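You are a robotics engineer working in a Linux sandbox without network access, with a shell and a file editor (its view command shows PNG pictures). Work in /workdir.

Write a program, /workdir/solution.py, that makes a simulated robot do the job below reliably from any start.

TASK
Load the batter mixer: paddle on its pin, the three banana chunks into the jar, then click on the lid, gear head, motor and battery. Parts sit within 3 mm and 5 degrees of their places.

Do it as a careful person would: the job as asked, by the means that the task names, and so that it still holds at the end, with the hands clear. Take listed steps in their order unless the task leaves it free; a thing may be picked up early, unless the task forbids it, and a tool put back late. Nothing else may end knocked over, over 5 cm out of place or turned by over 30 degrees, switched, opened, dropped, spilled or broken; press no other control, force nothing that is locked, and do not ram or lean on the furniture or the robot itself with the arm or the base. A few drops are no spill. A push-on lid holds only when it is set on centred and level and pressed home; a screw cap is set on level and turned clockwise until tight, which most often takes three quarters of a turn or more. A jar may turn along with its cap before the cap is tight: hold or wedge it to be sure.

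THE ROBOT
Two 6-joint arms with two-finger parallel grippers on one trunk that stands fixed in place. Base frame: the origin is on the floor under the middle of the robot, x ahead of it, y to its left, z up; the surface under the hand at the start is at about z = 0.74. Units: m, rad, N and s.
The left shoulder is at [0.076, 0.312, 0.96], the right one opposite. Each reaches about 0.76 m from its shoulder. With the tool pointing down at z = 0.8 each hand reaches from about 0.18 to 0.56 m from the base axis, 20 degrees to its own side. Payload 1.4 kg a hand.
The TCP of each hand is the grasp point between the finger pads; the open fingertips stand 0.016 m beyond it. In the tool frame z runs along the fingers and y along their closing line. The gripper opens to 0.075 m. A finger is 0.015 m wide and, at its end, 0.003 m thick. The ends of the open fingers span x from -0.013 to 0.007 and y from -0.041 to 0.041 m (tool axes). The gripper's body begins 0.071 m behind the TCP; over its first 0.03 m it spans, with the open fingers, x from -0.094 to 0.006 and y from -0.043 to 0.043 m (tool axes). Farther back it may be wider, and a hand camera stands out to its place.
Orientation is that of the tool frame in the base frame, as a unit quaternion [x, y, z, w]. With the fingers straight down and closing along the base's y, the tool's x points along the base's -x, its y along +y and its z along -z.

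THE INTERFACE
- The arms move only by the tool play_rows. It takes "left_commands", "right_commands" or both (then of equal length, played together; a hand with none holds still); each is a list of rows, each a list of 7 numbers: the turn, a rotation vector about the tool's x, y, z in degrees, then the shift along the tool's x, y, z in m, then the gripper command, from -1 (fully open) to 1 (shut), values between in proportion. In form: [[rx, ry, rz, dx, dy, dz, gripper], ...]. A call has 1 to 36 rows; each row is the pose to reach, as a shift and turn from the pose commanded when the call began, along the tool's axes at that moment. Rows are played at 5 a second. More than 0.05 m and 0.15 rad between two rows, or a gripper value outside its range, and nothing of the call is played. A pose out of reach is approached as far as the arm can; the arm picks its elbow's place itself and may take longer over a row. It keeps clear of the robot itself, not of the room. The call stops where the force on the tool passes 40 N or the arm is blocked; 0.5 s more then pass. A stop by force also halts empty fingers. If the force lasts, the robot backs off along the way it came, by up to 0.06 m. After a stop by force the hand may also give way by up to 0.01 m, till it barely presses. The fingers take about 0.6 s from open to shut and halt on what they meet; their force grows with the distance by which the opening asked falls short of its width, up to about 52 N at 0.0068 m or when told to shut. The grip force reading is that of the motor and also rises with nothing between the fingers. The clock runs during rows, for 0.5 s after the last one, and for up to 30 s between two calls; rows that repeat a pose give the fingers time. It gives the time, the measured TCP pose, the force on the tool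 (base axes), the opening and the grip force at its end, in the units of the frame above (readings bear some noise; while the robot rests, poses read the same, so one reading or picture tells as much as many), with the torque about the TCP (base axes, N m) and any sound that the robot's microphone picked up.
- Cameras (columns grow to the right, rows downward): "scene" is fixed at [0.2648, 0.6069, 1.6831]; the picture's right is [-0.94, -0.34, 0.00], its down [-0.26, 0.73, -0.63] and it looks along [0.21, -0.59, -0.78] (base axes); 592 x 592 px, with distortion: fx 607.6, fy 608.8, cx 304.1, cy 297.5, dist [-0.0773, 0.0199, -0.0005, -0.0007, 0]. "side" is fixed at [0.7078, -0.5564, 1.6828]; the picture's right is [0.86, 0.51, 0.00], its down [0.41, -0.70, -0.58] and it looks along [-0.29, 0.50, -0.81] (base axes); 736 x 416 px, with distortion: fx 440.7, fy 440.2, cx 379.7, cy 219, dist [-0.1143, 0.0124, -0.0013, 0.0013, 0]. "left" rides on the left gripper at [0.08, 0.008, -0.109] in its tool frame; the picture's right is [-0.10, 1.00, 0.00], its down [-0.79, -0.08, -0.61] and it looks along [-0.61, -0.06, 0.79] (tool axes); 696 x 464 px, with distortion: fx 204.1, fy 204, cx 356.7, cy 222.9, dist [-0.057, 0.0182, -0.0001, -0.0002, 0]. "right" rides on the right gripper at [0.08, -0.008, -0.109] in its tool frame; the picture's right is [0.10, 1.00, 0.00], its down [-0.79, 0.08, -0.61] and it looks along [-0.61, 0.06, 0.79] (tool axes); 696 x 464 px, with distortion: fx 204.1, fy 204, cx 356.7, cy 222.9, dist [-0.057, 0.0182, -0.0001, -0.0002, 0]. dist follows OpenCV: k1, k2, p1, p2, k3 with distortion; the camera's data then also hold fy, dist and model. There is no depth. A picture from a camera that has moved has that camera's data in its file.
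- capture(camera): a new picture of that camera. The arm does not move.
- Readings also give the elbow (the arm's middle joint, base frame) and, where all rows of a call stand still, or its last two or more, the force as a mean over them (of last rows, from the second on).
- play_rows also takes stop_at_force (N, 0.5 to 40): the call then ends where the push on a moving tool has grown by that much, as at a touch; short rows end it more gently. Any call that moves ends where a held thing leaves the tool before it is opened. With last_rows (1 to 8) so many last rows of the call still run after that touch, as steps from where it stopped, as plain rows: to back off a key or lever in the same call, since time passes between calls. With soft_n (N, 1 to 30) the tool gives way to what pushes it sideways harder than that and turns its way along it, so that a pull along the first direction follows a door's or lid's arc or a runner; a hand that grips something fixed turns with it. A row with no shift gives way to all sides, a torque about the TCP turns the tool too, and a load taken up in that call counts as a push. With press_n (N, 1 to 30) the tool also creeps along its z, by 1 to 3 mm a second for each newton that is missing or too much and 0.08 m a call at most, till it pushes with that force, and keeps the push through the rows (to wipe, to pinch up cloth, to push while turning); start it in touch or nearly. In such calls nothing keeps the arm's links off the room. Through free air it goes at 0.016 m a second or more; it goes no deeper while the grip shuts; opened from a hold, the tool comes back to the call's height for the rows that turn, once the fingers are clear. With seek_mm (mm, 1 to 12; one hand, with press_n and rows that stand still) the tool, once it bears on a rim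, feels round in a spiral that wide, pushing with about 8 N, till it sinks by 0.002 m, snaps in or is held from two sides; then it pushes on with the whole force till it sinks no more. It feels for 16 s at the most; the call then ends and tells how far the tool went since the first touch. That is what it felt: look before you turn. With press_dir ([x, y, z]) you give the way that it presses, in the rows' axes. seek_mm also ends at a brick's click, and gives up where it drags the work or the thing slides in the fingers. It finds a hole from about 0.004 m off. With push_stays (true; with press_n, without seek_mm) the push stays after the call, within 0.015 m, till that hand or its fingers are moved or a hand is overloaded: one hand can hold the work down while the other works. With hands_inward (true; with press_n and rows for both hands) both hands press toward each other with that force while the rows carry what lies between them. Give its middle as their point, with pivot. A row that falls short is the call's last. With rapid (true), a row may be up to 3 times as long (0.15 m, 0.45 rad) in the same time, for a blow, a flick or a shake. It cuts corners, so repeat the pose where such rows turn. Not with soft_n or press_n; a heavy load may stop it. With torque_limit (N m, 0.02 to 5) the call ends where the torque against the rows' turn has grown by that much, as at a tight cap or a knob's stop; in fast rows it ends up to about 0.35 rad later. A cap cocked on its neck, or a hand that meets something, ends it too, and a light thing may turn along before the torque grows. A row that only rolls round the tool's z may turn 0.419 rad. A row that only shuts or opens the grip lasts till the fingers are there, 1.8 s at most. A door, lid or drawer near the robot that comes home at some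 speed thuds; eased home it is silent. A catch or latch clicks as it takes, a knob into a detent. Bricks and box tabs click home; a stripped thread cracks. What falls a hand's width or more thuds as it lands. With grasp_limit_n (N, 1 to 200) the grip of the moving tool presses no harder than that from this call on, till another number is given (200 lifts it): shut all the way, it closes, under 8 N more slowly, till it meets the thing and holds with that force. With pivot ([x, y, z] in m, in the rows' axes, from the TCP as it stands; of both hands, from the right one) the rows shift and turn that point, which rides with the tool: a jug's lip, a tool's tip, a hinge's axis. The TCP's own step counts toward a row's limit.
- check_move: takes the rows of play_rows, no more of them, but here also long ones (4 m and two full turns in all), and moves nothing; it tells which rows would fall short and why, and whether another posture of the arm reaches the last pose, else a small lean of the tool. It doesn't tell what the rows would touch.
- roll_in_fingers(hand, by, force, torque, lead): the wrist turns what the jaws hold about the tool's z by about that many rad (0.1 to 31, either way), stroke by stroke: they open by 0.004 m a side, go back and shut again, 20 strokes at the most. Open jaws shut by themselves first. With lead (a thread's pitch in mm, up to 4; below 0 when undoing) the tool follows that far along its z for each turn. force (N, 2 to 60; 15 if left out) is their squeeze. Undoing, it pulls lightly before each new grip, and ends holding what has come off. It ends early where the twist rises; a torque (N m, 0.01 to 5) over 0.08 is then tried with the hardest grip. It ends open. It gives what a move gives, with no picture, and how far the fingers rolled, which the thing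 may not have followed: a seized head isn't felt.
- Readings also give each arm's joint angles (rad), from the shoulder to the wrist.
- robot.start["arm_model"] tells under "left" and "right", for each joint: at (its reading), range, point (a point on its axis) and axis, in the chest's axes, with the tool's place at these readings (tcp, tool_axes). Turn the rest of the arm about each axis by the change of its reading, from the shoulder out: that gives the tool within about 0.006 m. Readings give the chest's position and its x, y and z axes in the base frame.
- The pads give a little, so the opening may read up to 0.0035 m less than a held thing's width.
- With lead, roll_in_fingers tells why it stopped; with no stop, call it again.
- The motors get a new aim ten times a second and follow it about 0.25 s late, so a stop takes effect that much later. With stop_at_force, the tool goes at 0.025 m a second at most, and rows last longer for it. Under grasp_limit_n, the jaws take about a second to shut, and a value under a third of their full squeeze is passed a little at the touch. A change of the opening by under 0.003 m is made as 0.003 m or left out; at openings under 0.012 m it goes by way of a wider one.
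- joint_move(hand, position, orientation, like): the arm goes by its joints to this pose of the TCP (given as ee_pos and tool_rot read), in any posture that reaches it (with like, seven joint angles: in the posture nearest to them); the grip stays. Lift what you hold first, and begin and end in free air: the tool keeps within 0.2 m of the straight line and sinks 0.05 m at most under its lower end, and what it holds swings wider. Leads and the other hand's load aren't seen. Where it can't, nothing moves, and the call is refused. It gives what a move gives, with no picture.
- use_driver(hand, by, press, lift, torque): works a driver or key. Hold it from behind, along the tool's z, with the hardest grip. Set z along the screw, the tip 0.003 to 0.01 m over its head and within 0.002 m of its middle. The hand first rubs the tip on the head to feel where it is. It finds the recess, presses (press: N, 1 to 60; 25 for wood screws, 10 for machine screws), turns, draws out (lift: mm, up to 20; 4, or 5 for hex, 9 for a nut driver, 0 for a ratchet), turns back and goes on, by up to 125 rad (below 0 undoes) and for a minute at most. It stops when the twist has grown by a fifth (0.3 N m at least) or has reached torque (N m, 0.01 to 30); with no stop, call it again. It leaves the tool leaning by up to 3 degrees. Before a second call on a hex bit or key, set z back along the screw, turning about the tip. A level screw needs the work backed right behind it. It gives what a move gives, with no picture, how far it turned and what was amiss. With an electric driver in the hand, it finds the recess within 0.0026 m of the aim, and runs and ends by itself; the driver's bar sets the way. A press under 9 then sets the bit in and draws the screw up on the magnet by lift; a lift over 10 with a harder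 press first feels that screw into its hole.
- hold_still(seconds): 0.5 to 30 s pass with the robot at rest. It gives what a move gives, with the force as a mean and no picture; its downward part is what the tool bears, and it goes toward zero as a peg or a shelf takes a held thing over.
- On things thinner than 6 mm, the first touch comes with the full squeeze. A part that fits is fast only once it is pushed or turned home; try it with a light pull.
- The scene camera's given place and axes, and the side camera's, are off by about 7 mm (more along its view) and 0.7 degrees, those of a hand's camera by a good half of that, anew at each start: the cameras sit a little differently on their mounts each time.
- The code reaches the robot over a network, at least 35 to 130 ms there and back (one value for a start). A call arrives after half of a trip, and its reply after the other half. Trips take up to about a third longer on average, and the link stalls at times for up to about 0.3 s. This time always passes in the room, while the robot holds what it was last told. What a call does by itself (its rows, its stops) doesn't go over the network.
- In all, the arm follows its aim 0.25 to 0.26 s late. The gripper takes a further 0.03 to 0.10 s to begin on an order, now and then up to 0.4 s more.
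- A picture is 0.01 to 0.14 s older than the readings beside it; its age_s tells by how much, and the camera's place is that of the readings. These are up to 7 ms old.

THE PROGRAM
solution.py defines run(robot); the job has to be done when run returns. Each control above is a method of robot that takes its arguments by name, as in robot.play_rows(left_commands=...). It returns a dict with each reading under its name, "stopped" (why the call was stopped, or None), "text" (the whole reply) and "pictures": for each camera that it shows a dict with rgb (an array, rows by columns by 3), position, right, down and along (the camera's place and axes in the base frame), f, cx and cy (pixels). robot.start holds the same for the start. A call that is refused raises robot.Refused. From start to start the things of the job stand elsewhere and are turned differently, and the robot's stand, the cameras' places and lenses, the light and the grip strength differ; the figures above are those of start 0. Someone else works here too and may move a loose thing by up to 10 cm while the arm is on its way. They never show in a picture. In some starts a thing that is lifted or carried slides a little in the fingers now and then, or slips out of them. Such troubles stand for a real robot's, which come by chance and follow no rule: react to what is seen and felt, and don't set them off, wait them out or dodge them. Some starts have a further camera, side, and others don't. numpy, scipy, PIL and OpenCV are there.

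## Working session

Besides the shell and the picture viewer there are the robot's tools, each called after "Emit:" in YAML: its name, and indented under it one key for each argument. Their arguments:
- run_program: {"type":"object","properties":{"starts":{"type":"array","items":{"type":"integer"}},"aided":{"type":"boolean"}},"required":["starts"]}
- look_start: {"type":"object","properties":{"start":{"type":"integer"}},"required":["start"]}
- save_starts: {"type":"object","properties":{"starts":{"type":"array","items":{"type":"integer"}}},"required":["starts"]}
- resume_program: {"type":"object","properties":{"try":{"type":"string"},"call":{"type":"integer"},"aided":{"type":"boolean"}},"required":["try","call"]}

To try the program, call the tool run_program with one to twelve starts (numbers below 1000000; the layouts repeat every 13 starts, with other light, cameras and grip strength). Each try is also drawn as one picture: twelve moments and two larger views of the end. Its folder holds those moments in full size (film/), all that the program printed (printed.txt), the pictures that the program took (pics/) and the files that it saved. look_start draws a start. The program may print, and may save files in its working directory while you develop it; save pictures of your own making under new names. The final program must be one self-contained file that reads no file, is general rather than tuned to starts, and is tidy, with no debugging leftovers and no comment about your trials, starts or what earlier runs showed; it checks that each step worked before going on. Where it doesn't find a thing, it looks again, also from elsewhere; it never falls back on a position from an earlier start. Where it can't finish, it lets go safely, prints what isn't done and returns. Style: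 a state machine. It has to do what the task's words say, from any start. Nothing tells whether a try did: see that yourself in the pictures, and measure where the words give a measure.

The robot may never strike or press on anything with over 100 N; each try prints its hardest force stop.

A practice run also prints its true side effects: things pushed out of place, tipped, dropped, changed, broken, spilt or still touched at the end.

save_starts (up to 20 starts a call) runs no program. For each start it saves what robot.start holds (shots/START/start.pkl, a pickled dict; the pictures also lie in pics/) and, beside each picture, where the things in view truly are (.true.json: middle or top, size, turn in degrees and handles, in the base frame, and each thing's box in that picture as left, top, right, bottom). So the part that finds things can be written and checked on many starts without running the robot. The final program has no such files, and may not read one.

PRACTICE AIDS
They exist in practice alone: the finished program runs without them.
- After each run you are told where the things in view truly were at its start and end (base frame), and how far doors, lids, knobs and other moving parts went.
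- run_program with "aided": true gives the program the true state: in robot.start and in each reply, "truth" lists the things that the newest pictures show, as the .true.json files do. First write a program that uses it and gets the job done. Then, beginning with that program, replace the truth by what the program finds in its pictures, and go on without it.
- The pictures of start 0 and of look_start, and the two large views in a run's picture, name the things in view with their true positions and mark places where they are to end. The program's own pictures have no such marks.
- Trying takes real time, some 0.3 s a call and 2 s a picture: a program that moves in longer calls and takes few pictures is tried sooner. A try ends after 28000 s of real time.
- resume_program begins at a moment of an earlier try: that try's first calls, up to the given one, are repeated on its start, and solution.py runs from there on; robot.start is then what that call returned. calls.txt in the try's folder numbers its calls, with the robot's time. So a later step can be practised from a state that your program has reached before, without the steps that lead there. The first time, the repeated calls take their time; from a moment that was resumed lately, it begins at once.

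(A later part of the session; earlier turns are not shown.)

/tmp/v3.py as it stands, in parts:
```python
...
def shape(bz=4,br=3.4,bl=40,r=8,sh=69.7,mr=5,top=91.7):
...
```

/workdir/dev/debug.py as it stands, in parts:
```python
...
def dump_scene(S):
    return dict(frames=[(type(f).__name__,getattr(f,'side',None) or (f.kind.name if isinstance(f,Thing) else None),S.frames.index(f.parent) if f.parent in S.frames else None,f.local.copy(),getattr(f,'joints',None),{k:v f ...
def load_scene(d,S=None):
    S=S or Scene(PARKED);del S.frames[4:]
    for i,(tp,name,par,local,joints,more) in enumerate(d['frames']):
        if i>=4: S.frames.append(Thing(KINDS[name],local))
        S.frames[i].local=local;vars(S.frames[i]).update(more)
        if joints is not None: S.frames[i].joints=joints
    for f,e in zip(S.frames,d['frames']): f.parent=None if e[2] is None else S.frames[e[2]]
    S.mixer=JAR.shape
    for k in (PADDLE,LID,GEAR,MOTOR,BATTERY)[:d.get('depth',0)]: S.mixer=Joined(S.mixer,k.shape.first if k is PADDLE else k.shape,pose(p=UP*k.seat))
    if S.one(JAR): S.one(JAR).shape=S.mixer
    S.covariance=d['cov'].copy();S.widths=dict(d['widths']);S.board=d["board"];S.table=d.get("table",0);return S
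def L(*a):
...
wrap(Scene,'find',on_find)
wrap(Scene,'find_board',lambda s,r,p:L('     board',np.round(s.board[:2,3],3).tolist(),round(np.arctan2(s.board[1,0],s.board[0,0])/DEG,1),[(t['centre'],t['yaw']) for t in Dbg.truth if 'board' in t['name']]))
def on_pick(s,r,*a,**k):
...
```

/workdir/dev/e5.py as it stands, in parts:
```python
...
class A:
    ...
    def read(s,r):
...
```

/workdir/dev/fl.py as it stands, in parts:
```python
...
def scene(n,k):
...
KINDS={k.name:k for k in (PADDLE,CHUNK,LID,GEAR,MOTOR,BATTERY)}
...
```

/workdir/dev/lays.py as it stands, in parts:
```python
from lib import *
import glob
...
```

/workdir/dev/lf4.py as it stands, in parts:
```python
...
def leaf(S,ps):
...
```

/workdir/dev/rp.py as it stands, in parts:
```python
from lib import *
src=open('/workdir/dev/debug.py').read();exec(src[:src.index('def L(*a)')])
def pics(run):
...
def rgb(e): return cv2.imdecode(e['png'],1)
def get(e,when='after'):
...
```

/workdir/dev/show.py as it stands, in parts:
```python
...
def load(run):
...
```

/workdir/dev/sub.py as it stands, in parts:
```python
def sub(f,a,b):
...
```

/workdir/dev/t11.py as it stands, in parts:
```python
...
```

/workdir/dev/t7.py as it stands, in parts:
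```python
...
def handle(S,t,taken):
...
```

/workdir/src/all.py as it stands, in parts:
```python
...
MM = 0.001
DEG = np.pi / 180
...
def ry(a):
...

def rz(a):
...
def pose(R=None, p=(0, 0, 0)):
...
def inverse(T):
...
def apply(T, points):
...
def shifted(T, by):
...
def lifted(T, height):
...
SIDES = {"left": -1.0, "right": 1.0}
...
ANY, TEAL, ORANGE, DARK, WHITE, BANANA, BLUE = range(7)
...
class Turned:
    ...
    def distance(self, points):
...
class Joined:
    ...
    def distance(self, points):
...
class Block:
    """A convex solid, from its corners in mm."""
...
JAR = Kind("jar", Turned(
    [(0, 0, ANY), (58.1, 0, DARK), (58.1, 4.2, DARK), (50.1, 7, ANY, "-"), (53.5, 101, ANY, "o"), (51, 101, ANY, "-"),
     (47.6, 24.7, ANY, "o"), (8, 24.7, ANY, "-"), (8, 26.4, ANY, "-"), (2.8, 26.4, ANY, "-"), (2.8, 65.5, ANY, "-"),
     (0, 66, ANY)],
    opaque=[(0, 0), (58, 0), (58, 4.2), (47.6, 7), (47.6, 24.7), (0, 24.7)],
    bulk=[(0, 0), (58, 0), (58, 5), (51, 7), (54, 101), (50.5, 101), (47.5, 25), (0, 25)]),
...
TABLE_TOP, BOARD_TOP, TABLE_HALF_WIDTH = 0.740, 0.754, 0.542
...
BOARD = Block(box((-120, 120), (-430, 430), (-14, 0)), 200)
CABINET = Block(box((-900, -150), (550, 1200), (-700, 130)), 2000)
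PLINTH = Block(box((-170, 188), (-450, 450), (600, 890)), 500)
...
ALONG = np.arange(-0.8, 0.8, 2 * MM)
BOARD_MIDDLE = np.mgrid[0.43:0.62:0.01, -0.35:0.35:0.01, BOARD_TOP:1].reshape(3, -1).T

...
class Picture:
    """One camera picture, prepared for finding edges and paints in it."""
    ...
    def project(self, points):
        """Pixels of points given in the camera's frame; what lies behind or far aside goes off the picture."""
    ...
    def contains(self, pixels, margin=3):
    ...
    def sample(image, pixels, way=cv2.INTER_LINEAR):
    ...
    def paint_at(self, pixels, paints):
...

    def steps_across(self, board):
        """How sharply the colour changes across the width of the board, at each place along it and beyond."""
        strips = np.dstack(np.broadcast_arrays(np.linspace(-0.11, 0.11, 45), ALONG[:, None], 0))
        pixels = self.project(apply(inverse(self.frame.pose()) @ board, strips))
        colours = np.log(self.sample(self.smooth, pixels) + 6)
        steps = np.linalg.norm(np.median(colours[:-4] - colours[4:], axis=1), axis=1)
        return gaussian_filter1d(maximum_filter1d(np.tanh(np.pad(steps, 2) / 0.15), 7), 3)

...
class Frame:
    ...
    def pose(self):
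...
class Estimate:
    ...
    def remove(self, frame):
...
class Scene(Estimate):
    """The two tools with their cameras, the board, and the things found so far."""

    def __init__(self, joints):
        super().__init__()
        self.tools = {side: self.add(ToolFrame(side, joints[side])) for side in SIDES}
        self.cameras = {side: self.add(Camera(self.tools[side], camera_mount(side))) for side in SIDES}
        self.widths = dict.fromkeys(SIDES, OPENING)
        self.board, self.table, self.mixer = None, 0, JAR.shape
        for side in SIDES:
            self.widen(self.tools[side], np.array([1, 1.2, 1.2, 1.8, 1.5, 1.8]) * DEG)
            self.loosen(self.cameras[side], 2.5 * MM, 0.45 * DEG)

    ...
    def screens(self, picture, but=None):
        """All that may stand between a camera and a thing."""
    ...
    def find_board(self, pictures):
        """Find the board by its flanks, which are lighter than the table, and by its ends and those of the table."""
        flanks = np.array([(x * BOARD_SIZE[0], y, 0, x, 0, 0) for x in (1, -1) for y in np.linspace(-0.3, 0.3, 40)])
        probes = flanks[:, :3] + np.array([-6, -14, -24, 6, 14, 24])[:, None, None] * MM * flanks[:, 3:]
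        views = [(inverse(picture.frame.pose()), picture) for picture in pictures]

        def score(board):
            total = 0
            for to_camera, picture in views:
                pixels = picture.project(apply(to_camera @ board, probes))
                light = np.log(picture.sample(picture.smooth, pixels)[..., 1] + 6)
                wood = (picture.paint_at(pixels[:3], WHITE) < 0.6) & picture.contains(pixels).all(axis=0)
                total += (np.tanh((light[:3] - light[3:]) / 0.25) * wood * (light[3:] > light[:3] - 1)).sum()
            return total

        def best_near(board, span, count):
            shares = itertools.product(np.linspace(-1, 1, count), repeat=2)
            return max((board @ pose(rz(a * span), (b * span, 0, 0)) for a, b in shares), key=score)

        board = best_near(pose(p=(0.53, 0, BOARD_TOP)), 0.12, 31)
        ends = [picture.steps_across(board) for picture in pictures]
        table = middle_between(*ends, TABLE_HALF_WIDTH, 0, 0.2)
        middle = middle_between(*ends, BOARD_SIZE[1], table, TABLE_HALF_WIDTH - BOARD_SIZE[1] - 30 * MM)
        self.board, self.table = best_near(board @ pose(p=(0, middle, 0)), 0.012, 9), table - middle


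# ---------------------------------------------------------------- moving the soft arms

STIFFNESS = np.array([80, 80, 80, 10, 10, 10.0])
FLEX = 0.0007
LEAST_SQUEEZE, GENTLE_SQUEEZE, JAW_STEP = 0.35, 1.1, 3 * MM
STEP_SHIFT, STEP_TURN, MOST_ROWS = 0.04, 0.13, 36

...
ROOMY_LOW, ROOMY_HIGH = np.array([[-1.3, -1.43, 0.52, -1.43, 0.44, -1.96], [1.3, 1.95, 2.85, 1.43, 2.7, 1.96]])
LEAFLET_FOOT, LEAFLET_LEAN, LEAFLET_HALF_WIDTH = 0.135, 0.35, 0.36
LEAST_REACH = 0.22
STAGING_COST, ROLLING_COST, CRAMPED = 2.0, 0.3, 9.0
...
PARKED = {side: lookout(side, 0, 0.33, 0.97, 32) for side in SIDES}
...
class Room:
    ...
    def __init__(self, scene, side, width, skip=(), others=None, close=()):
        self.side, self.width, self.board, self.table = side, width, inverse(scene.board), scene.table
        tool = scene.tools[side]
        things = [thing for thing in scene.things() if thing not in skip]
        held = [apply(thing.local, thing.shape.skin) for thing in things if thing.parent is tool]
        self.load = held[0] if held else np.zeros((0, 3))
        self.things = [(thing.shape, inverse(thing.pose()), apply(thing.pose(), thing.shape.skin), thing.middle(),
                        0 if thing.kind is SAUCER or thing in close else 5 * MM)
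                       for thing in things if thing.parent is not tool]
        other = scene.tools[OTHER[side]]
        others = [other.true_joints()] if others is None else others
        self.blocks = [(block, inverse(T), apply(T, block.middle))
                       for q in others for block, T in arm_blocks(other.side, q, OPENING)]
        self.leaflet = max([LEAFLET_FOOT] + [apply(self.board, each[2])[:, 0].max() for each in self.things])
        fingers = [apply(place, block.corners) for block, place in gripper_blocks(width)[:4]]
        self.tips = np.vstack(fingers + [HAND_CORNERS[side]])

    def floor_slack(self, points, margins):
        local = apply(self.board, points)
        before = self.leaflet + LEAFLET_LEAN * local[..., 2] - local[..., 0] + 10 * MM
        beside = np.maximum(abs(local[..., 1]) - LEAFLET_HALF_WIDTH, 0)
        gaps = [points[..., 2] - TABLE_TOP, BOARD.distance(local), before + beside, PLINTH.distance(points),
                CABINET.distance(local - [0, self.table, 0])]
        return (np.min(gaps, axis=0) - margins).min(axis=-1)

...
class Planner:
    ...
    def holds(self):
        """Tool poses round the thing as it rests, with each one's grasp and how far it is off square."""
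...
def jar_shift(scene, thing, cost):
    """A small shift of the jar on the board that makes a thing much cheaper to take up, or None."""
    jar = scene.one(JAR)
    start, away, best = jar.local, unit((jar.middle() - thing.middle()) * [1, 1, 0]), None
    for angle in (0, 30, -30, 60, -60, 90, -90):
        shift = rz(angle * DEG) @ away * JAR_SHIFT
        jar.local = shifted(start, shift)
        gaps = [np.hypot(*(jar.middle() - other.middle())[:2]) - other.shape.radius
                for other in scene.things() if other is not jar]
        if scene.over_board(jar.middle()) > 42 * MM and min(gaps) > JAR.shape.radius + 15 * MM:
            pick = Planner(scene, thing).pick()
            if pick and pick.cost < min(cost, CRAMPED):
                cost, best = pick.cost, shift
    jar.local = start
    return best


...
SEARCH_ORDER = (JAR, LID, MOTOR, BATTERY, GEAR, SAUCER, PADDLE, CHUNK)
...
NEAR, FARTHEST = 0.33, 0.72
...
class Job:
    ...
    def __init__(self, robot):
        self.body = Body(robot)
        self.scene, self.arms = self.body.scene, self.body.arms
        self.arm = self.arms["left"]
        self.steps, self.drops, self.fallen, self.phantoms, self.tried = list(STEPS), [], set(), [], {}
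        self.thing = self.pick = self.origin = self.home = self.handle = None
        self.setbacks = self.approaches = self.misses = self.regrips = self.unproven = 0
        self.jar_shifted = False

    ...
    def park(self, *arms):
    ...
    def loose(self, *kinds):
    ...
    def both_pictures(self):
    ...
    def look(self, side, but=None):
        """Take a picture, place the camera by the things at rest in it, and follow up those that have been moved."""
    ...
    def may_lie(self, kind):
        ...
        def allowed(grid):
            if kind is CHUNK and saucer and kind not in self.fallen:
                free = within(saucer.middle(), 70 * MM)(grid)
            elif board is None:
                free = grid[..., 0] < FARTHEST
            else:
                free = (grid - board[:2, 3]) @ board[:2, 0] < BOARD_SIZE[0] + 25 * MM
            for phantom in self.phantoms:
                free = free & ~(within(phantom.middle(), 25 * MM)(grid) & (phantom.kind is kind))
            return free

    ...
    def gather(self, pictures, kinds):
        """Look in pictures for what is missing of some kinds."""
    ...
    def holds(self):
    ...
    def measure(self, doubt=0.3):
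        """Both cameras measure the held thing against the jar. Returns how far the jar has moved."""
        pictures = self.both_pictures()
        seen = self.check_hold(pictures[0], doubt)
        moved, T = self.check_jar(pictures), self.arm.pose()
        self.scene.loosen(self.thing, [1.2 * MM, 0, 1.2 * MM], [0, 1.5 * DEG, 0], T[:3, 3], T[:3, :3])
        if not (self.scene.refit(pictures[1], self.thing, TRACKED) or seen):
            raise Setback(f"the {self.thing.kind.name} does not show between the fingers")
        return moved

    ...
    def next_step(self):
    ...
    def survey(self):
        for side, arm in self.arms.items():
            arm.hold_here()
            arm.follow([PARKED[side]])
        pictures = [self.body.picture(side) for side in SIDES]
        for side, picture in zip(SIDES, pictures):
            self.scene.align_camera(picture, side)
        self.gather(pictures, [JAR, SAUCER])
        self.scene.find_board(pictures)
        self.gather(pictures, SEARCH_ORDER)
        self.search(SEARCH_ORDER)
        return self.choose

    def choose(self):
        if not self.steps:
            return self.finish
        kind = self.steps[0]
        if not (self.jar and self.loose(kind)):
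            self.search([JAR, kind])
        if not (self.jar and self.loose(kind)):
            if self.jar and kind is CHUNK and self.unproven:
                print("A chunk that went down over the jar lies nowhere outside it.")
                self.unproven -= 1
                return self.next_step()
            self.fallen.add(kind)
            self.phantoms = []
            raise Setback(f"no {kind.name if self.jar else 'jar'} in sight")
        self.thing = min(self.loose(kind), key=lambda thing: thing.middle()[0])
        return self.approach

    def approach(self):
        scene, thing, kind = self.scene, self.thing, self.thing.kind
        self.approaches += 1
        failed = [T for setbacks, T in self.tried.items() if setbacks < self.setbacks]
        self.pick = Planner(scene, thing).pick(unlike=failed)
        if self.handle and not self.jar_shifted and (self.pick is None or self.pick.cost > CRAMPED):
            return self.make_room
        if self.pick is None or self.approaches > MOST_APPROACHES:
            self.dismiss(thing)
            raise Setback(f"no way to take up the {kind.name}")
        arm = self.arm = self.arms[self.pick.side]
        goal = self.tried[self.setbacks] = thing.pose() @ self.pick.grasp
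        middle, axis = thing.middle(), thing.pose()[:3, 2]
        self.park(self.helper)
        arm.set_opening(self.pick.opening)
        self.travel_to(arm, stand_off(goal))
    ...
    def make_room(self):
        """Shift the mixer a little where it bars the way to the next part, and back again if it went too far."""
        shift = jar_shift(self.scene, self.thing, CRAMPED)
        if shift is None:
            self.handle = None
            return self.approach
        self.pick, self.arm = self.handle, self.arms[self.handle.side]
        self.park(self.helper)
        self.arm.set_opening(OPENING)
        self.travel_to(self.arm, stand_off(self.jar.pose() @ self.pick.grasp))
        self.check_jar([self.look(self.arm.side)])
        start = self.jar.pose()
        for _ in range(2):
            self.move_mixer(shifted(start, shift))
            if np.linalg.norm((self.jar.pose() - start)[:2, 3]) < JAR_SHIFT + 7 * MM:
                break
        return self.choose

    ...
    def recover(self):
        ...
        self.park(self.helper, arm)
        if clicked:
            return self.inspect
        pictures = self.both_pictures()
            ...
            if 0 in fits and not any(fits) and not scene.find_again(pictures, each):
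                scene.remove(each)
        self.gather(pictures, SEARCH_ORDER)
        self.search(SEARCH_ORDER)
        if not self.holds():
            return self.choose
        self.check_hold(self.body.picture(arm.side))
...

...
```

```bash
cd /workdir/dev; cat > lf5.py <<'E'
from rp import *
cv2.setNumThreads(1)
H=np.linspace(0.01,0.08,15)
FACE=np.dstack(np.broadcast_arrays(0.165+0.52*H,ALONG[:,None],H))
def prof(S,ps):
    out=[]
    for p in ps:
        u=p.project(apply(inverse(p.frame.pose())@S.board,FACE))
        out.append((np.log(p.sample(p.smooth,u)+6),p.paint_at(u,WHITE),p.contains(u)))
    return out
out=[]
for f in sorted(glob.glob('/workdir/runs/0[34][0-9]_*/pics.pkl')):
    run=f.split('/')[3]
    if run<'034': continue
    P=pics(run)
    if P[0]['state']!='survey': continue
    r=0
    for a,b in zip(P[:-1],P[1:]):
        if a['state']==b['state'] and a['state'] in('survey','recover','finish') and b['n']==a['n']+1 and a['side']!=b['side'] and r<3:
            S=load_scene(b.get('after') or b['before']);ps={}
            for e in (a,b):
                S.cameras[e['side']].cast=e['cast'];ps[e['side']]=Picture(dict(e['pic'],rgb=rgb(e)),S.cameras[e['side']])
            pp=[ps[s] for s in SIDES];S.find_board(pp);r+=1;out.append((run,a['state'],prof(S,pp)))
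pickle.dump(out,open('/tmp/leaf.pkl','wb'))
E
OMP_NUM_THREADS=1 timeout 560 python3 lf5.py; cat > lf6.py <<'E'
from lib import *
D=pickle.load(open('/tmp/leaf.pkl','rb'))
def m1(pr):
    white=sum(np.clip(w,0,1).mean(axis=1) for c,w,i in pr)
    k=np.r_[-np.ones(25),np.ones(210)*.5,-np.ones(25)]
    s=np.convolve(white,k,'same');s[abs(ALONG)>.2]=-1e9
    return ALONG[np.argmax(s)]
def m2(pr):
    white=sum(np.median(c[...,2]-c[...,0],axis=1) for c,w,i in pr)
    s=np.convolve(white,np.ones(210),'same');s[abs(ALONG)>.2]=-1e9
    return ALONG[np.argmax(s)]
def m3(pr):
    white=sum(np.clip(w,0,1).mean(axis=1) for c,w,i in pr)
    s=np.convolve(white,np.ones(210),'same');s[abs(ALONG)>.2]=-1e9
    return ALONG[np.argmax(s)]
for m in (m1,m2,m3):
    print(m.__name__);out={}
    for run,st,pr in D: out.setdefault(int(run.split('start')[1])%13,[]).append(int(m(pr)*1000))
    for L in sorted(out): print(L,*out[L])
E
OMP_NUM_THREADS=1 python3 lf6.py
```

```text
m1
0 144 140 118 16 140 138 138 142 140 142 -199 198
1 -91 174 196 106 198 192 -47 198 40 38 198 104
2 50 48 194 166 164 -65 -17 -79 44 48 162 172 194
3 92 -97 104 -15 -15 -17 108 -99 110
4 44 48 50 176 -113
5 190 158 12
6 -199 -67 -199 142 12 16 28 12 16 18 166 24 154 142 138 74 10 30 -161 -193 144
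7 70 -61 162 62 124 60 64 122 58 82
8 -185 -167 -165 30 20 22 -173 -161 30 36
9 104 106 126 12 94 96 98 80 42 156 -43
10 -195 162 178 -199 176 198 104 104 198 168 30 28 198 198
11 -199 110 -199 -21 -15 -15 -199 18 -17 -17 -9
12 120 28 170 40 38 118 170 116 -101 36 26 22
m2
0 32 -1 26 16 28 22 26 24 24 -3 22 34
1 46 48 46 60 46 48 50 50 52 52 44 64
2 44 38 44 52 44 42 42 40 44 44 46 50 34
3 -13 -13 -13 -11 -11 -11 -11 -11 -3
4 26 28 28 28 22
5 10 12 2
6 16 -191 16 18 14 16 20 20 20 20 16 16 12 16 -3 16 18 24 40 8 18
7 4 -17 -13 12 6 2 2 8 18 8
8 28 30 30 26 20 116 30 30 28 26
9 96 100 98 102 96 100 106 102 102 100 106
10 26 24 30 26 34 26 26 28 28 34 32 32 28 34
11 -17 -17 -17 -19 -45 -15 -17 -15 -17 18 -7
12 56 52 58 52 46 54 54 56 58 58 54 40
m3
0 152 176 144 186 194 194 196 168 164 184 -199 198
1 -111 186 44 192 180 198 184 24 42 38 198 198
2 44 48 188 166 164 -67 -39 -71 44 60 -83 172 194
3 -199 -199 108 -7 -7 -7 108 114 116
4 46 50 50 -199 188
5 138 152 12
6 -199 136 -199 142 16 18 22 18 20 22 172 40 14 142 142 100 142 38 -171 -199 -199
7 138 160 162 78 156 126 60 154 76 156
8 -199 -199 -199 34 30 -33 -199 -169 32 38
9 106 110 138 134 112 100 110 124 122 -199 -51
10 -199 -199 -199 -199 -199 26 110 112 150 -199 32 26 198 -199
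11 -199 -199 -199 -21 108 106 -199 34 -17 22 4
12 -199 188 174 54 40 -199 -199 188 198 -67 60 20
```

```bash
cd /workdir/dev; cp -r ../src /tmp/src_a; cat t7.py; cat > lf7.py <<'E'
from lib import *
D=pickle.load(open('/tmp/leaf.pkl','rb'))
def m2(pr):
    white=sum(np.median(c[...,2]-c[...,0],axis=1) for c,w,i in pr)
    s=np.convolve(white,np.ones(210),'same');s[abs(ALONG)>.2]=-1e9
    return ALONG[np.argmax(s)]
out={}
for run,st,pr in D: out.setdefault(int(run.split('start')[1])%13,[]).append((int(m2(pr)*1000),run,st))
for L in out:
    m=np.median([o[0] for o in out[L]])
    for o in out[L]:
        if abs(o[0]-m)>22: print(L,m,o)
E
OMP_NUM_THREADS=1 python3 lf7.py; cat sub.py
```

```text
from lays import *
from multiprocessing import Pool
LY=pickle.load(open('lays.pkl','rb'));HEAD={0:7,1:142,2:127,3:-86,4:-131,5:147,6:9,7:129,8:54,9:-154,10:-163,11:-141,12:-45}
def build(L,flip=0,rng=None,jit=0):
    S=Scene(PARKED)
    for t in LY[L]:
        if 'board' in t['name']: S.board=pose(rz((t['yaw']+90)*DEG),(*t['centre'][:2],BOARD_TOP))
        k=NAMES.get(t['name'])
        if not k: continue
        T=true_pose(t)
        if k is MOTOR: R=rz((HEAD[L]+flip)*DEG)@ry(np.pi/2);T=pose(R,np.array(t['centre'])-R[:,2]*.044)
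        if t['tilt'] and k is not MOTOR:
            if t['tilt']<60: R=rz((-136 if k is GEAR else -90)*DEG)@ry(t['tilt']*DEG);T=pose(R,np.array(t['centre'])-R[:,2]*k.shape.height/2)
        S.add(Thing(k,T))
    if rng is not None:
        d=np.append(rng.normal(0,.008,2),0);S.board=shifted(S.board,d+np.append(rng.normal(0,.005,2),0))
        for t in S.things(): t.local=shifted(t.local,d+np.append(rng.normal(0,.002,2),0))
    return S
def desc(side,T):
    q=solve_joints(side,T);return f"t{angle_between(T[:3,2],-UP)/DEG:.0f} s{q[0]/DEG:.0f} e{q[2]/DEG:.0f} y{q[4]/DEG-90:.0f} r{q[5]/DEG:.0f}"
def handle(S,t,taken):
    k=t.kind;txt='';jar=S.one(JAR)
    for rounds in range(4):
        P=Planner(S,t);pk=P.pick()
        if pk is None: return txt+' NO PICK'
        cost,side,G,op,staged=pk;T=t.pose()@G;th=np.arctan2(-G[2,0],-G[2,2])/DEG
        txt+=f' | {side} c{cost:.1f} sk{np.arcsin(G[2,1])/DEG:.0f} th{th:.0f} h{G[2,3]*1000:.0f} [{desc(side,T)}] sl{Room(S,side,op,close=[t]).slack(solve_joints(side,T))*1000:.0f}'
        q0=solve_joints(side,stand_off(T));r=Room(S,side,op).route(PARKED[side],q0);txt+=f' R{r and len(r)}'
        S.tools[side].joints=solve_joints(side,T);S.attach(t,S.tools[side]);q1=solve_joints(side,lifted(T,lift_height(k)));S.tools[side].joints=q1;S.widths[side]=2*k.grip_radius
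        if abs(G[2,1])>.05: a=t.local[:3,2];c=t.local[:3,3]-a*(t.local[:3,3]@a);t.local=pose(turn_between(a,a*[1,0,1]),c*[1,0,1])@shifted(t.local,-c)
        P=Planner(S,t)
        if k is CHUNK: D=drop_pose(S,side,t,taken);up=.065
        else:
            D=None if staged else P.seat_pose(side);up=clear_height(k)
            if D is None: D=P.stage_pose(side);staged=True;up=lift_height(k)
        if D is None: S.attach(t,None);S.tools[side].joints=PARKED[side];return txt+' NO PLACE'
        q2=solve_joints(side,lifted(D,up));r=Room(S,side,2*k.grip_radius).route(q1,q2);txt+=f" -> {'STAGE' if staged else ''}[{desc(side,D)}] R{r and len(r)}"
        S.tools[side].joints=solve_joints(side,D)
        if staged: txt+=f" at{(t.middle()*100).round().astype(int)}{'up' if t.pose()[2,2]>.5 else 'h%.0f'%(np.arctan2(t.pose()[1,2],t.pose()[0,2])/DEG)}"
        if k is CHUNK: taken.append(apply(inverse(jar.pose()),t.middle()))
        elif not staged:
            tg=apply(t.pose(),UP*k.travel);S.tools[side].joints=q2;S.widths[OTHER[side]]=OPENING;v=vantage(S,OTHER[side],tg,[solve_joints(side,lifted(D,k.travel)),solve_joints(side,D),q2],tg-S.cameras[side].pose()[:3,3],26 if k is PADDLE else 14)
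            if v is None: txt+=' NO VANT'
            else:
                C=forward(OTHER[side],v)@camera_mount(OTHER[side]);a=(tg-C[:3,3]);b=tg-S.cameras[side].pose()[:3,3]
                S.tools[side].joints=q2;r=Room(S,OTHER[side],OPENING).route(PARKED[OTHER[side]],v);S.tools[side].joints=solve_joints(side,D)
                txt+=f' V d{np.linalg.norm(a):.2f} a{angle_between(a*[1,1,0],b*[1,1,0])/DEG:.0f} R{r and len(r)}'
        S.attach(t,None);S.tools[side].joints=PARKED[side]
        if not staged: break
    return txt
def job(L):
    S=build(L%13,180*(L//13%2),np.random.default_rng(L) if L>=26 else None);out=[];taken=[]
    for k in (PADDLE,CHUNK,CHUNK,CHUNK,LID,GEAR,MOTOR,BATTERY):
        t=min(S.things(k),key=lambda x:x.middle()[0]);t0=time.time()
        if k.name[:3] in ONLY: out.append(f'L{L%13}{"f" if L//13%2 else ""} {k.name[:5]:5} {(t.middle()[:2]*100).round().astype(int)}'+handle(S,t,taken)+f' {time.time()-t0:.0f}s')
        if k is CHUNK: S.remove(t)
        else: S.join(t)
    return out
ONLY=' '.join(sys.argv[2:]) or 'pad ban lid gea mot bat'
if __name__=='__main__':
    with Pool(2) as p:
        for o in p.imap(job,eval(sys.argv[1])): print('\n'.join(o))
6 16.0 (-191, '034_start19', 'finish')
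6 16.0 (40, '044_start5284', 'survey')
8 29.0 (116, '037_start203', 'finish')
11 -17.0 (-45, '037_start206', 'recover')
11 -17.0 (18, '038_start271', 'recover')
0 24.0 (-1, '034_start26', 'finish')
0 24.0 (-3, '041_start260', 'finish')
def sub(f,a,b):
    f='/workdir/src/'+[x for x in __import__('os').listdir('/workdir/src') if x.startswith(f)][0]
    s=open(f).read();assert s.count(a)==1,(f,a,s.count(a));open(f,'w').write(s.replace(a,b))
```

```bash
cd /workdir/dev; cat > e1.py <<'E'
from sub import sub
sub('p2','''CABINET = Block(''','''LEAFLET_HALF_WIDTH = 0.21
LEAFLET = Block([(x, y, z) for x, z in ((175, -14), (315, 256), (360, -14)) for y in (-210, 210)], 500)
CABINET = Block(''')
sub('p3','''BOARD_MIDDLE = np.mgrid''','''LEAFLET_FACE = np.linspace((0.17, 0, 0.01), (0.207, 0, 0.08), 15)
BOARD_MIDDLE = np.mgrid''')
sub('p3','''    def steps_across(self, board):
        """How sharply the colour changes across the width of the board, at each place along it and beyond."""
        strips = np.dstack(np.broadcast_arrays(np.linspace(-0.11, 0.11, 45), ALONG[:, None], 0))
        pixels = self.project(apply(inverse(self.frame.pose()) @ board, strips))
        colours = np.log(self.sample(self.smooth, pixels) + 6)
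        steps =''','''    def colours_along(self, board, strip):
        """The colours on a strip of points as it is drawn along the board and beyond its ends."""
        points = apply(inverse(self.frame.pose()) @ board, strip + ALONG[:, None, None] * [0, 1, 0])
        return np.log(self.sample(self.smooth, self.project(points)) + 6)

    def steps_across(self, board):
        """How sharply the colour changes across the width of the board, at each place along it and beyond."""
        colours = self.colours_along(board, np.linspace((-0.11, 0, 0), (0.11, 0, 0), 45))
        steps =''')
sub('p3','''        self.board, self.table, self.mixer = None, 0, JAR.shape''','''        self.board, self.table, self.leaflet, self.mixer = None, 0, 0, JAR.shape''')
sub('p3','''    """The two tools with their cameras, the board, and the things found so far."""''',
'''    """The two tools with their cameras, the board, and the things found so far.

    The table and the leaflet that stands behind the board are given by their middles' places along the board.
    """''')
sub('p3','''        for side in SIDES:
            screens += self.arm_blocks''','''        if self.board is not None:
            screens.append((LEAFLET, self.board @ pose(p=(0, self.leaflet, 0))))
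        for side in SIDES:
            screens += self.arm_blocks''')
sub('p3','''table - middle
''','''table - middle
        self.find_leaflet(pictures)

    def find_leaflet(self, pictures):
        """Find the leaflet as the stretch behind the board that is least like wood in its hue."""
        hues = sum(np.median(picture.colours_along(self.board, LEAFLET_FACE) @ [-1, 0, 1], axis=1)
                   for picture in pictures)
        self.leaflet = max(ALONG[abs(ALONG) < 0.2], key=lambda y: hues[abs(ALONG - y) < LEAFLET_HALF_WIDTH - MM].mean())
''')
sub('p5','''LEAFLET_FOOT, LEAFLET_LEAN, LEAFLET_HALF_WIDTH = 0.135, 0.35, 0.36''','''LEAFLET_FOOT, LEAFLET_LEAN, LEAFLET_BERTH = 0.135, 0.35, 0.05''')
sub('p5','''        self.leaflet = max([LEAFLET_FOOT] + [apply(self.board, each[2])[:, 0].max() for each in self.things])
''','''        self.leaflet, skins = scene.leaflet, [apply(self.board, each[2]) for each in self.things]
        self.foot = max([LEAFLET_FOOT] + [skin[:, 0].max() for skin in skins
                                          if abs(skin[:, 1] - self.leaflet).max() < LEAFLET_HALF_WIDTH])
''')
sub('p5','''        before = self.leaflet + LEAFLET_LEAN * local[..., 2] - local[..., 0] + 10 * MM
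        beside = np.maximum(abs(local[..., 1]) - LEAFLET_HALF_WIDTH, 0)
        gaps = [points[..., 2] - TABLE_TOP, BOARD.distance(local), before + beside, PLINTH.distance(points),
''','''        before = self.foot + LEAFLET_LEAN * local[..., 2] - local[..., 0] + 10 * MM
        beside = abs(local[..., 1] - self.leaflet) - LEAFLET_HALF_WIDTH - LEAFLET_BERTH
        gaps = [points[..., 2] - TABLE_TOP, BOARD.distance(local), np.maximum(before, beside), PLINTH.distance(points),
''')
sub('p5','''    """A small shift of the jar on the board that makes a thing much cheaper to take up, or None."""''','''    """A small shift of the jar on the board after which a thing can be taken up for less than some cost, or None."""''')
sub('p5','''pick.cost < min(cost, CRAMPED):''','''pick.cost < cost:''')
sub('p6','''            elif board is None:
                free = grid[..., 0] < FARTHEST
            else:
''','''            elif board is None or kind in self.fallen:
                free = grid[..., 0] < (FARTHEST if board is None else np.inf)
            else:
''')
sub('p6','''            return self.make_room
''','''            self.shift = jar_shift(scene, thing, CRAMPED if self.pick else np.inf)
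            if self.shift is not None:
                return self.make_room
''')
sub('p6','''        shift = jar_shift(self.scene, self.thing, CRAMPED)
        if shift is None:
            self.handle = None
            return self.approach
''','')
sub('p6','''shifted(start, shift))''','''shifted(start, self.shift))''')
sub('p6','''self.home = self.handle = None''','''self.home = self.handle = self.shift = None''')
sub('p6','''        self.next_step()
        self.park(self.helper, self.arm)
        return self.choose
''','''        self.next_step()
        self.park(self.helper, self.arm)
        self.scene.find_board([self.look(side) for side in SIDES])
        return self.choose
''')
sub('p6','''        pictures = self.both_pictures()
        for each in self.loose(*SEARCH_ORDER):''','''        pictures = [self.body.picture(side) for side in SIDES]
        for each in self.loose(*SEARCH_ORDER):''')
sub('p6','''                scene.remove(each)
        self.gather(pictures, SEARCH_ORDER)
''','''                scene.remove(each)
        if not self.holds():
            scene.find_board(pictures)
        self.gather(pictures, SEARCH_ORDER)
''')
E
PYTHONPATH=. python3 e1.py
python3 - <<'E'
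import re
s=open('/workdir/dev/debug.py').read()
s=s.replace("table=S.table,depth","table=S.table,leaflet=getattr(S,'leaflet',0),depth").replace('S.table=d.get("table",0);','S.table=d.get("table",0);S.leaflet=d.get("leaflet",0);')
s=s.replace("round(np.arctan2(s.board[1,0],s.board[0,0])/DEG,1),","round(np.arctan2(s.board[1,0],s.board[0,0])/DEG,1),'table %.3f leaflet %.3f'%(s.table,s.leaflet),")
open('/workdir/dev/debug.py','w').write(s)
s=open('/workdir/dev/t7.py').read()
s=s.replace("    S=Scene(PARKED)\n","    S=Scene(PARKED);S.leaflet=(24,48,44,-11,28,10,16,6,29,100,28,-17,55)[L]*MM\n")
open('/workdir/dev/t7.py','w').write(s)
E
export OMP_NUM_THREADS=1; (SRC=/tmp/src_a timeout 280 python3 t7.py 'range(13)' | sed 's/ [0-9]*s$//' > /tmp/t7a.txt); timeout 280 python3 t7.py 'range(13)' | sed 's/ [0-9]*s$//' > /tmp/t7b.txt; wc -l /tmp/t7?.txt; diff /tmp/t7a.txt /tmp/t7b.txt
```

```text
  104 /tmp/t7a.txt
  104 /tmp/t7b.txt
  208 total
39c39
< L4 motor [ 62 -18] | right c2.6 sk-0 th-40 h45 [t50 s5 e80 y-32 r-32] sl6 R1 -> STAGE[t40 s45 e92 y27 r-37] R3 at[ 33 -17  78]up | left c0.2 sk0 th50 h45 [t50 s58 e103 y-9 r-8] sl8 R1 -> [t50 s32 e72 y3 r3] R3 V d0.22 a81 R1
---
> L4 motor [ 62 -18] | right c2.6 sk-0 th-40 h45 [t50 s5 e80 y-32 r-32] sl4 R1 -> STAGE[t40 s45 e92 y27 r-37] R3 at[ 33 -17  78]up | left c0.2 sk0 th50 h45 [t50 s58 e103 y-9 r-8] sl8 R1 -> [t50 s32 e72 y3 r3] R3 V d0.22 a81 R1
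71c71
< L8 motor [ 62 -10] | right c6.8 sk9 th133 h42 [t44 s11 e42 y-35 r-16] sl-1 R3 -> STAGE[t43 s59 e101 y-1 r-0] R3 at[33 16 76]h60 | left c0.4 sk0 th65 h45 [t25 s8 e117 y-23 r66] sl5 R1 -> [t65 s46 e85 y4 r2] R3 V d0.22 a85 R1
---
> L8 motor [ 62 -10] | right c6.9 sk9 th133 h42 [t44 s11 e42 y-35 r-16] sl-1 R3 -> STAGE[t43 s59 e101 y-1 r-0] R3 at[33 16 76]h60 | left c0.4 sk0 th65 h45 [t25 s8 e117 y-23 r66] sl5 R1 -> [t65 s46 e85 y4 r2] R3 V d0.22 a85 R1
```

```bash
cd /workdir/dev; cat > e2.py <<'E'
from sub import sub
sub('p5','''        self.leaflet, skins = scene.leaflet, [apply(self.board, each[2]) for each in self.things]
        self.foot = max([LEAFLET_FOOT] + [skin[:, 0].max() for skin in skins
                                          if abs(skin[:, 1] - self.leaflet).max() < LEAFLET_HALF_WIDTH])
''','''        self.leaflet, skins = scene.leaflet, [apply(self.board, each[2]) for each in self.things]
        depths = [skin[:, 0].max() for skin in skins if abs(skin[:, 1] - self.leaflet).min() < LEAFLET_HALF_WIDTH]
        self.foot = np.clip(max(depths, default=0), *LEAFLET_FOOT)
''')
sub('p5','''LEAFLET_FOOT, LEAFLET_LEAN, LEAFLET_BERTH = 0.135, 0.35, 0.05''','''LEAFLET_FOOT, LEAFLET_LEAN, LEAFLET_BERTH = (0.135, 0.18), 0.35, 0.05''')
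E
PYTHONPATH=. python3 e2.py
cat > fl2.py <<'E'
from fl import *
def job2(a):
    n,name=a;k=KINDS[name];S,t=scene(n,k);rng=np.random.default_rng(n+999);t0=time.time()
    for _ in range(500):
        y=rng.uniform(-.5,.5) if name!='battery' else rng.uniform(-.5,.2);beside=abs(y-S.leaflet)>.26
        x=rng.uniform(.15,.26) if beside else .146
        m=apply(S.board,np.array([x,y,0]));R=rz(rng.uniform(0,6.28) if beside else np.pi/2*rng.choice([-1,1]))@ry(90*DEG)@rz(90*DEG)
        T=pose(R,m-R[:,2]*k.shape.height/2);T=lifted(T,TABLE_TOP-apply(T,k.shape.skin)[:,2].min())
        if BOARD.distance(apply(inverse(S.board)@T,k.shape.skin)).min()>0 and m[0]<.8: break
    t.local=T
    try: r=handle(S,t,[])
    except Exception as e: r='EXC '+repr(e)
    return f'{n} {name[:5]} {(m[:2]*100).round().astype(int)} b{x:.2f},{y-S.leaflet:.2f} h{np.arctan2(T[1,2],T[0,2])/DEG:.0f}'+r[:150]+f' {time.time()-t0:.0f}s'
if __name__=='__main__':
    with Pool(2) as p:
        for o in p.imap(job2,[(n,k) for k in sys.argv[2].split(',') for n in eval(sys.argv[1])]): print(o,flush=True)
E
OMP_NUM_THREADS=1 timeout 560 python3 fl2.py 'range(26)' battery,motor | cut -c1-170
```

```text
0 batte [71  5] b0.15,0.02 h-90 NO PICK 1s
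1 batte [ 67 -15] b0.15,-0.18 h90 | right c18.9 sk27 th135 h13 [t51 s7 e59 y-35 r-48] sl-6 R1 -> STAGE[t46 s56 e101 y-9 r3] R3 at[34 16 76]h60 | left c0.4 sk-0 th60 h21 [
2 batte [ 67 -12] b0.15,-0.12 h90 NO PICK 1s
3 batte [ 69 -16] b0.15,-0.22 h90 | right c17.7 sk27 th135 h18 [t51 s7 e46 y-35 r-48] sl-6 R1 -> STAGE[t46 s55 e98 y-10 r2] R3 at[34 16 76]h60 | left c0.4 sk-0 th60 h21 [
4 batte [ 70 -36] b0.18,-0.40 h178 | right c2.7 sk0 th-45 h21 [t45 s-6 e56 y-3 r-3] sl5 R1 -> STAGE[t45 s55 e91 y-24 r-27] R3 at[33 17 76]h-90 | left c0.2 sk-0 th55 h21 [
5 batte [ 68 -51] b0.16,-0.51 h50 | right c6.3 sk27 th135 h17 [t51 s-24 e50 y-29 r-39] sl3 R1 -> STAGE[t45 s32 e152 y-19 r-22] R1 at[32 -9 76]h60 | right c0.2 sk0 th70 h2
6 batte [71  1] b0.15,-0.07 h90 NO PICK 1s
7 batte [ 75 -19] b0.22,-0.27 h107 NO PICK 1s
8 batte [ 74 -56] b0.24,-0.48 h-129 NO PICK 1s
9 batte [ 73 -43] b0.24,-0.48 h78 | right c16.2 sk-23 th79 h25 [t38 s-4 e31 y15 r-107] sl-5 R1 -> STAGE[t11 s2 e118 y3 r2] R3 at[ 30 -30  76]h0 | right c0.1 sk-0 th60 h21
10 batte [ 71 -48] b0.19,-0.49 h18 | right c5.5 sk-0 th140 h13 [t51 s-19 e43 y-21 r-32] sl6 R1 -> STAGE[t51 s59 e73 y-7 r7] R3 at[36 25 76]h60 | left c0.3 sk-0 th60 h21 [
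11 batte [ 76 -49] b0.21,-0.42 h-30 NO PICK 1s
12 batte [ 72 -24] b0.21,-0.36 h76 | right c7.4 sk27 th135 h13 [t51 s-0 e36 y-31 r-42] sl2 R1 -> STAGE[t46 s56 e104 y-9 r4] R3 at[33 15 76]h60 | left c0.4 sk-0 th60 h21 [
13 batte [73  9] b0.15,0.08 h90 NO PICK 1s
14 batte [66  2] b0.15,0.01 h-90 NO PICK 1s
15 batte [ 67 -24] b0.15,-0.24 h-90 | right c18.5 sk-27 th-45 h34 [t51 s-3 e57 y-41 r-58] sl-6 R1 -> STAGE[t45 s-20 e73 y-41 r61] R1 at[ 47 -30  77]up | right c0.1 sk0 th
16 batte [ 67 -14] b0.15,-0.24 h-90 | right c19.6 sk-27 th-45 h34 [t51 s7 e58 y-35 r-47] sl-6 R1 -> STAGE[t45 s51 e89 y33 r-40] R3 at[ 33 -15  76]up | left c0.2 sk-0 th50
17 batte [ 72 -34] b0.20,-0.37 h127 | right c4.3 sk10 th-42 h29 [t51 s2 e47 y27 r38] sl1 R1 -> STAGE[t42 s37 e72 y40 r-68] R3 at[ 47 -17  77]up | left c0.1 sk0 th55 h21 [
18 batte [67 13] b0.15,0.13 h-90 | left c18.1 sk-27 th135 h13 [t51 s9 e59 y-33 r-46] sl-6 R1 -> STAGE[t45 s48 e61 y-7 r-9] R3 at[ 47 -18  78]h-60 | right c0.4 sk0 th65 h2
19 batte [72 -3] b0.15,-0.10 h-90 NO PICK 1s
20 batte [ 73 -27] b0.19,-0.35 h168 | right c3.3 sk-0 th-40 h29 [t50 s6 e47 y14 r12] sl3 R1 -> STAGE[t40 s42 e92 y29 r-41] R3 at[ 35 -19  76]up | left c0.2 sk0 th50 h21 [
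21 batte [ 66 -17] b0.15,-0.12 h90 | right c18.3 sk27 th135 h13 [t51 s5 e64 y-36 r-50] sl-6 R1 -> STAGE[t46 s58 e99 y-8 r5] R3 at[32 18 76]h60 | left c0.3 sk0 th60 h21 [t
22 batte [ 65 -31] b0.16,-0.34 h-3 | right c3.7 sk0 th120 h21 [t30 s-0 e51 y1 r2] sl4 R1 -> STAGE[t30 s42 e137 y-9 r-15] R3 at[30 -6 76]h60 | right c0.2 sk0 th70 h21 [t20
23 batte [ 79 -52] b0.25,-0.53 h-148 NO PICK 1s
24 batte [ 69 -33] b0.15,-0.25 h90 NO PICK 1s
25 batte [ 68 -23] b0.18,-0.33 h133 | right c4.3 sk20 th-49 h33 [t46 s10 e66 y19 r33] sl0 R1 -> STAGE[t41 s52 e103 y-24 r-30] R3 at[32 13 76]h-90 | left c0.2 sk0 th55 h21
0 motor [71 29] b0.15,0.25 h-90 NO PICK 2s
1 motor [67  1] b0.15,-0.03 h90 | right c19.1 sk27 th135 h5 [t51 s19 e41 y-27 r-37] sl-6 R1 -> STAGE[t46 s55 e111 y-9 r3] R3 at[34 16 76]h60 | left c0.4 sk0 th60 h45 [t30
2 motor [67  7] b0.15,0.07 h90 | left c16.5 sk27 th-45 h63 [t51 s14 e50 y-30 r-41] sl-6 R1 -> STAGE[t45 s10 e93 y-37 r49] R3 at[33 12 78]up | right c0.1 sk-0 th40 h45 [t4
3 motor [68 -4] b0.15,-0.11 h90 | right c19.2 sk27 th135 h25 [t51 s16 e33 y-29 r-40] sl-6 R1 -> STAGE[t46 s54 e104 y-10 r2] R3 at[34 16 76]h60 | left c0.4 sk-0 th60 h45 [
4 motor [ 70 -31] b0.18,-0.34 h178 | right c2.4 sk0 th-45 h45 [t45 s-1 e57 y1 r1] sl5 R1 -> STAGE[t45 s49 e95 y33 r-41] R3 at[ 33 -17  78]up | left c0.2 sk-0 th50 h45 [t5
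5 motor [ 68 -51] b0.16,-0.51 h50 | right c6.4 sk27 th135 h41 [t51 s-24 e51 y-29 r-39] sl2 R1 -> STAGE[t45 s54 e123 y-3 r-5] R3 at[32  8 76]h60 | left c0.5 sk0 th60 h45 [
6 motor [71 20] b0.15,0.12 h90 NO PICK 2s
7 motor [ 67 -10] b0.15,-0.17 h-90 | right c14.2 sk-25 th-65 h19 [t40 s21 e39 y-10 r-45] sl-7 R1 -> STAGE[t26 s56 e59 y-20 r-29] R3 at[32 13 76]h-90 | left c0.2 sk0 th55 
8 motor [ 74 -54] b0.24,-0.46 h-129 | right c19.4 sk-23 th-49 h63 [t60 s-24 e35 y-25 r-51] sl-6 R1 -> STAGE[t49 s-4 e103 y39 r-45] R3 at[ 31 -45  78]up | right c0.1 sk-0 
9 motor [ 73 -38] b0.24,-0.43 h78 | right c9.9 sk25 th135 h47 [t57 s-14 e33 y-41 r-58] sl-1 R1 -> STAGE[t46 s57 e112 y-8 r3] R3 at[31 13 76]h60 | left c0.4 sk0 th60 h45 [
10 motor [ 71 -46] b0.19,-0.47 h18 | right c5.3 sk-0 th140 h41 [t51 s-17 e45 y-20 r-30] sl2 R1 -> STAGE[t50 s57 e100 y-2 r-2] R3 at[36 17 76]h60 | left c0.4 sk0 th60 h45 
11 motor [ 76 -47] b0.21,-0.39 h-30 | right c6.5 sk-0 th140 h5 [t51 s-12 e41 y7 r19] sl1 R1 -> STAGE[t51 s57 e115 y-8 r6] R3 at[33 17 76]h60 | left c0.4 sk-0 th65 h45 [t2
12 motor [ 72 -15] b0.21,-0.27 h76 | right c7.5 sk27 th135 h5 [t51 s5 e43 y-27 r-38] sl1 R1 -> STAGE[t46 s56 e114 y-9 r3] R3 at[33 15 76]h60 | left c0.4 sk-0 th60 h45 [t3
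13 motor [ 73 -21] b0.15,-0.22 h-90 NO PICK 1s
14 motor [67 26] b0.15,0.25 h-90 | left c17.4 sk-27 th135 h47 [t51 s-3 e57 y-41 r-58] sl-5 R1 -> STAGE[t45 s38 e144 y-14 r-16] R3 at[33  5 76]h-60 | left c0.2 sk-0 th75 h
15 motor [ 67 -11] b0.15,-0.11 h-90 NO PICK 3s
16 motor [67 -3] b0.15,-0.13 h-90 | right c15.7 sk-27 th-45 h53 [t51 s19 e44 y-27 r-37] sl-6 R1 -> STAGE[t45 s5 e94 y-35 r44] R3 at[ 33 -15  78]up | left c0.1 sk-0 th45 h
17 motor [ 72 -27] b0.20,-0.30 h127 | right c16.5 sk0 th-60 h27 [t41 s-0 e34 y8 r58] sl-6 R1 -> STAGE[t30 s52 e92 y-18 r-34] R3 at[33  8 76]h-90 | left c0.2 sk-0 th65 h45
18 motor [76 40] b0.24,0.41 h-10 | left c5.7 sk-0 th140 h9 [t51 s-10 e45 y-9 r-21] sl2 R1 -> STAGE[t50 s47 e82 y-10 r-8] R3 at[ 47 -18  78]h-60 | right c0.4 sk0 th65 h45 
19 motor [72 15] b0.15,0.08 h-90 NO PICK 2s
20 motor [ 73 -20] b0.19,-0.29 h168 NO PICK 2s
21 motor [66  0] b0.15,0.05 h90 | left c16.4 sk27 th-45 h53 [t51 s22 e42 y-25 r-35] sl-6 R1 -> STAGE[t45 s27 e77 y-40 r58] R3 at[32  1 78]up | right c0.0 sk0 th35 h45 [t3
22 motor [ 64 -19] b0.15,-0.23 h-90 | right c17.2 sk10 th87 h56 [t11 s4 e36 y-2 r104] sl-6 R1 -> STAGE[t3 s-3 e125 y0 r-3] R1 at[ 30 -32  76]h0 | right c0.1 sk-0 th60 h45
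23 motor [ 79 -52] b0.25,-0.53 h-148 NO PICK 1s
24 motor [ 68 -23] b0.15,-0.14 h90 | right c16.1 sk27 th135 h47 [t51 s-1 e50 y-39 r-55] sl-5 R1 -> STAGE[t45 s31 e147 y-19 r-22] R3 at[34 -9 76]h60 | right c0.2 sk0 th75 
25 motor [ 65 -14] b0.15,-0.23 h90 | right c10.5 sk27 th140 h14 [t50 s5 e49 y-41 r-46] sl-2 R1 -> STAGE[t51 s60 e101 y-6 r8] R3 at[32 22 76]h60 | left c0.3 sk0 th60 h45 [
```

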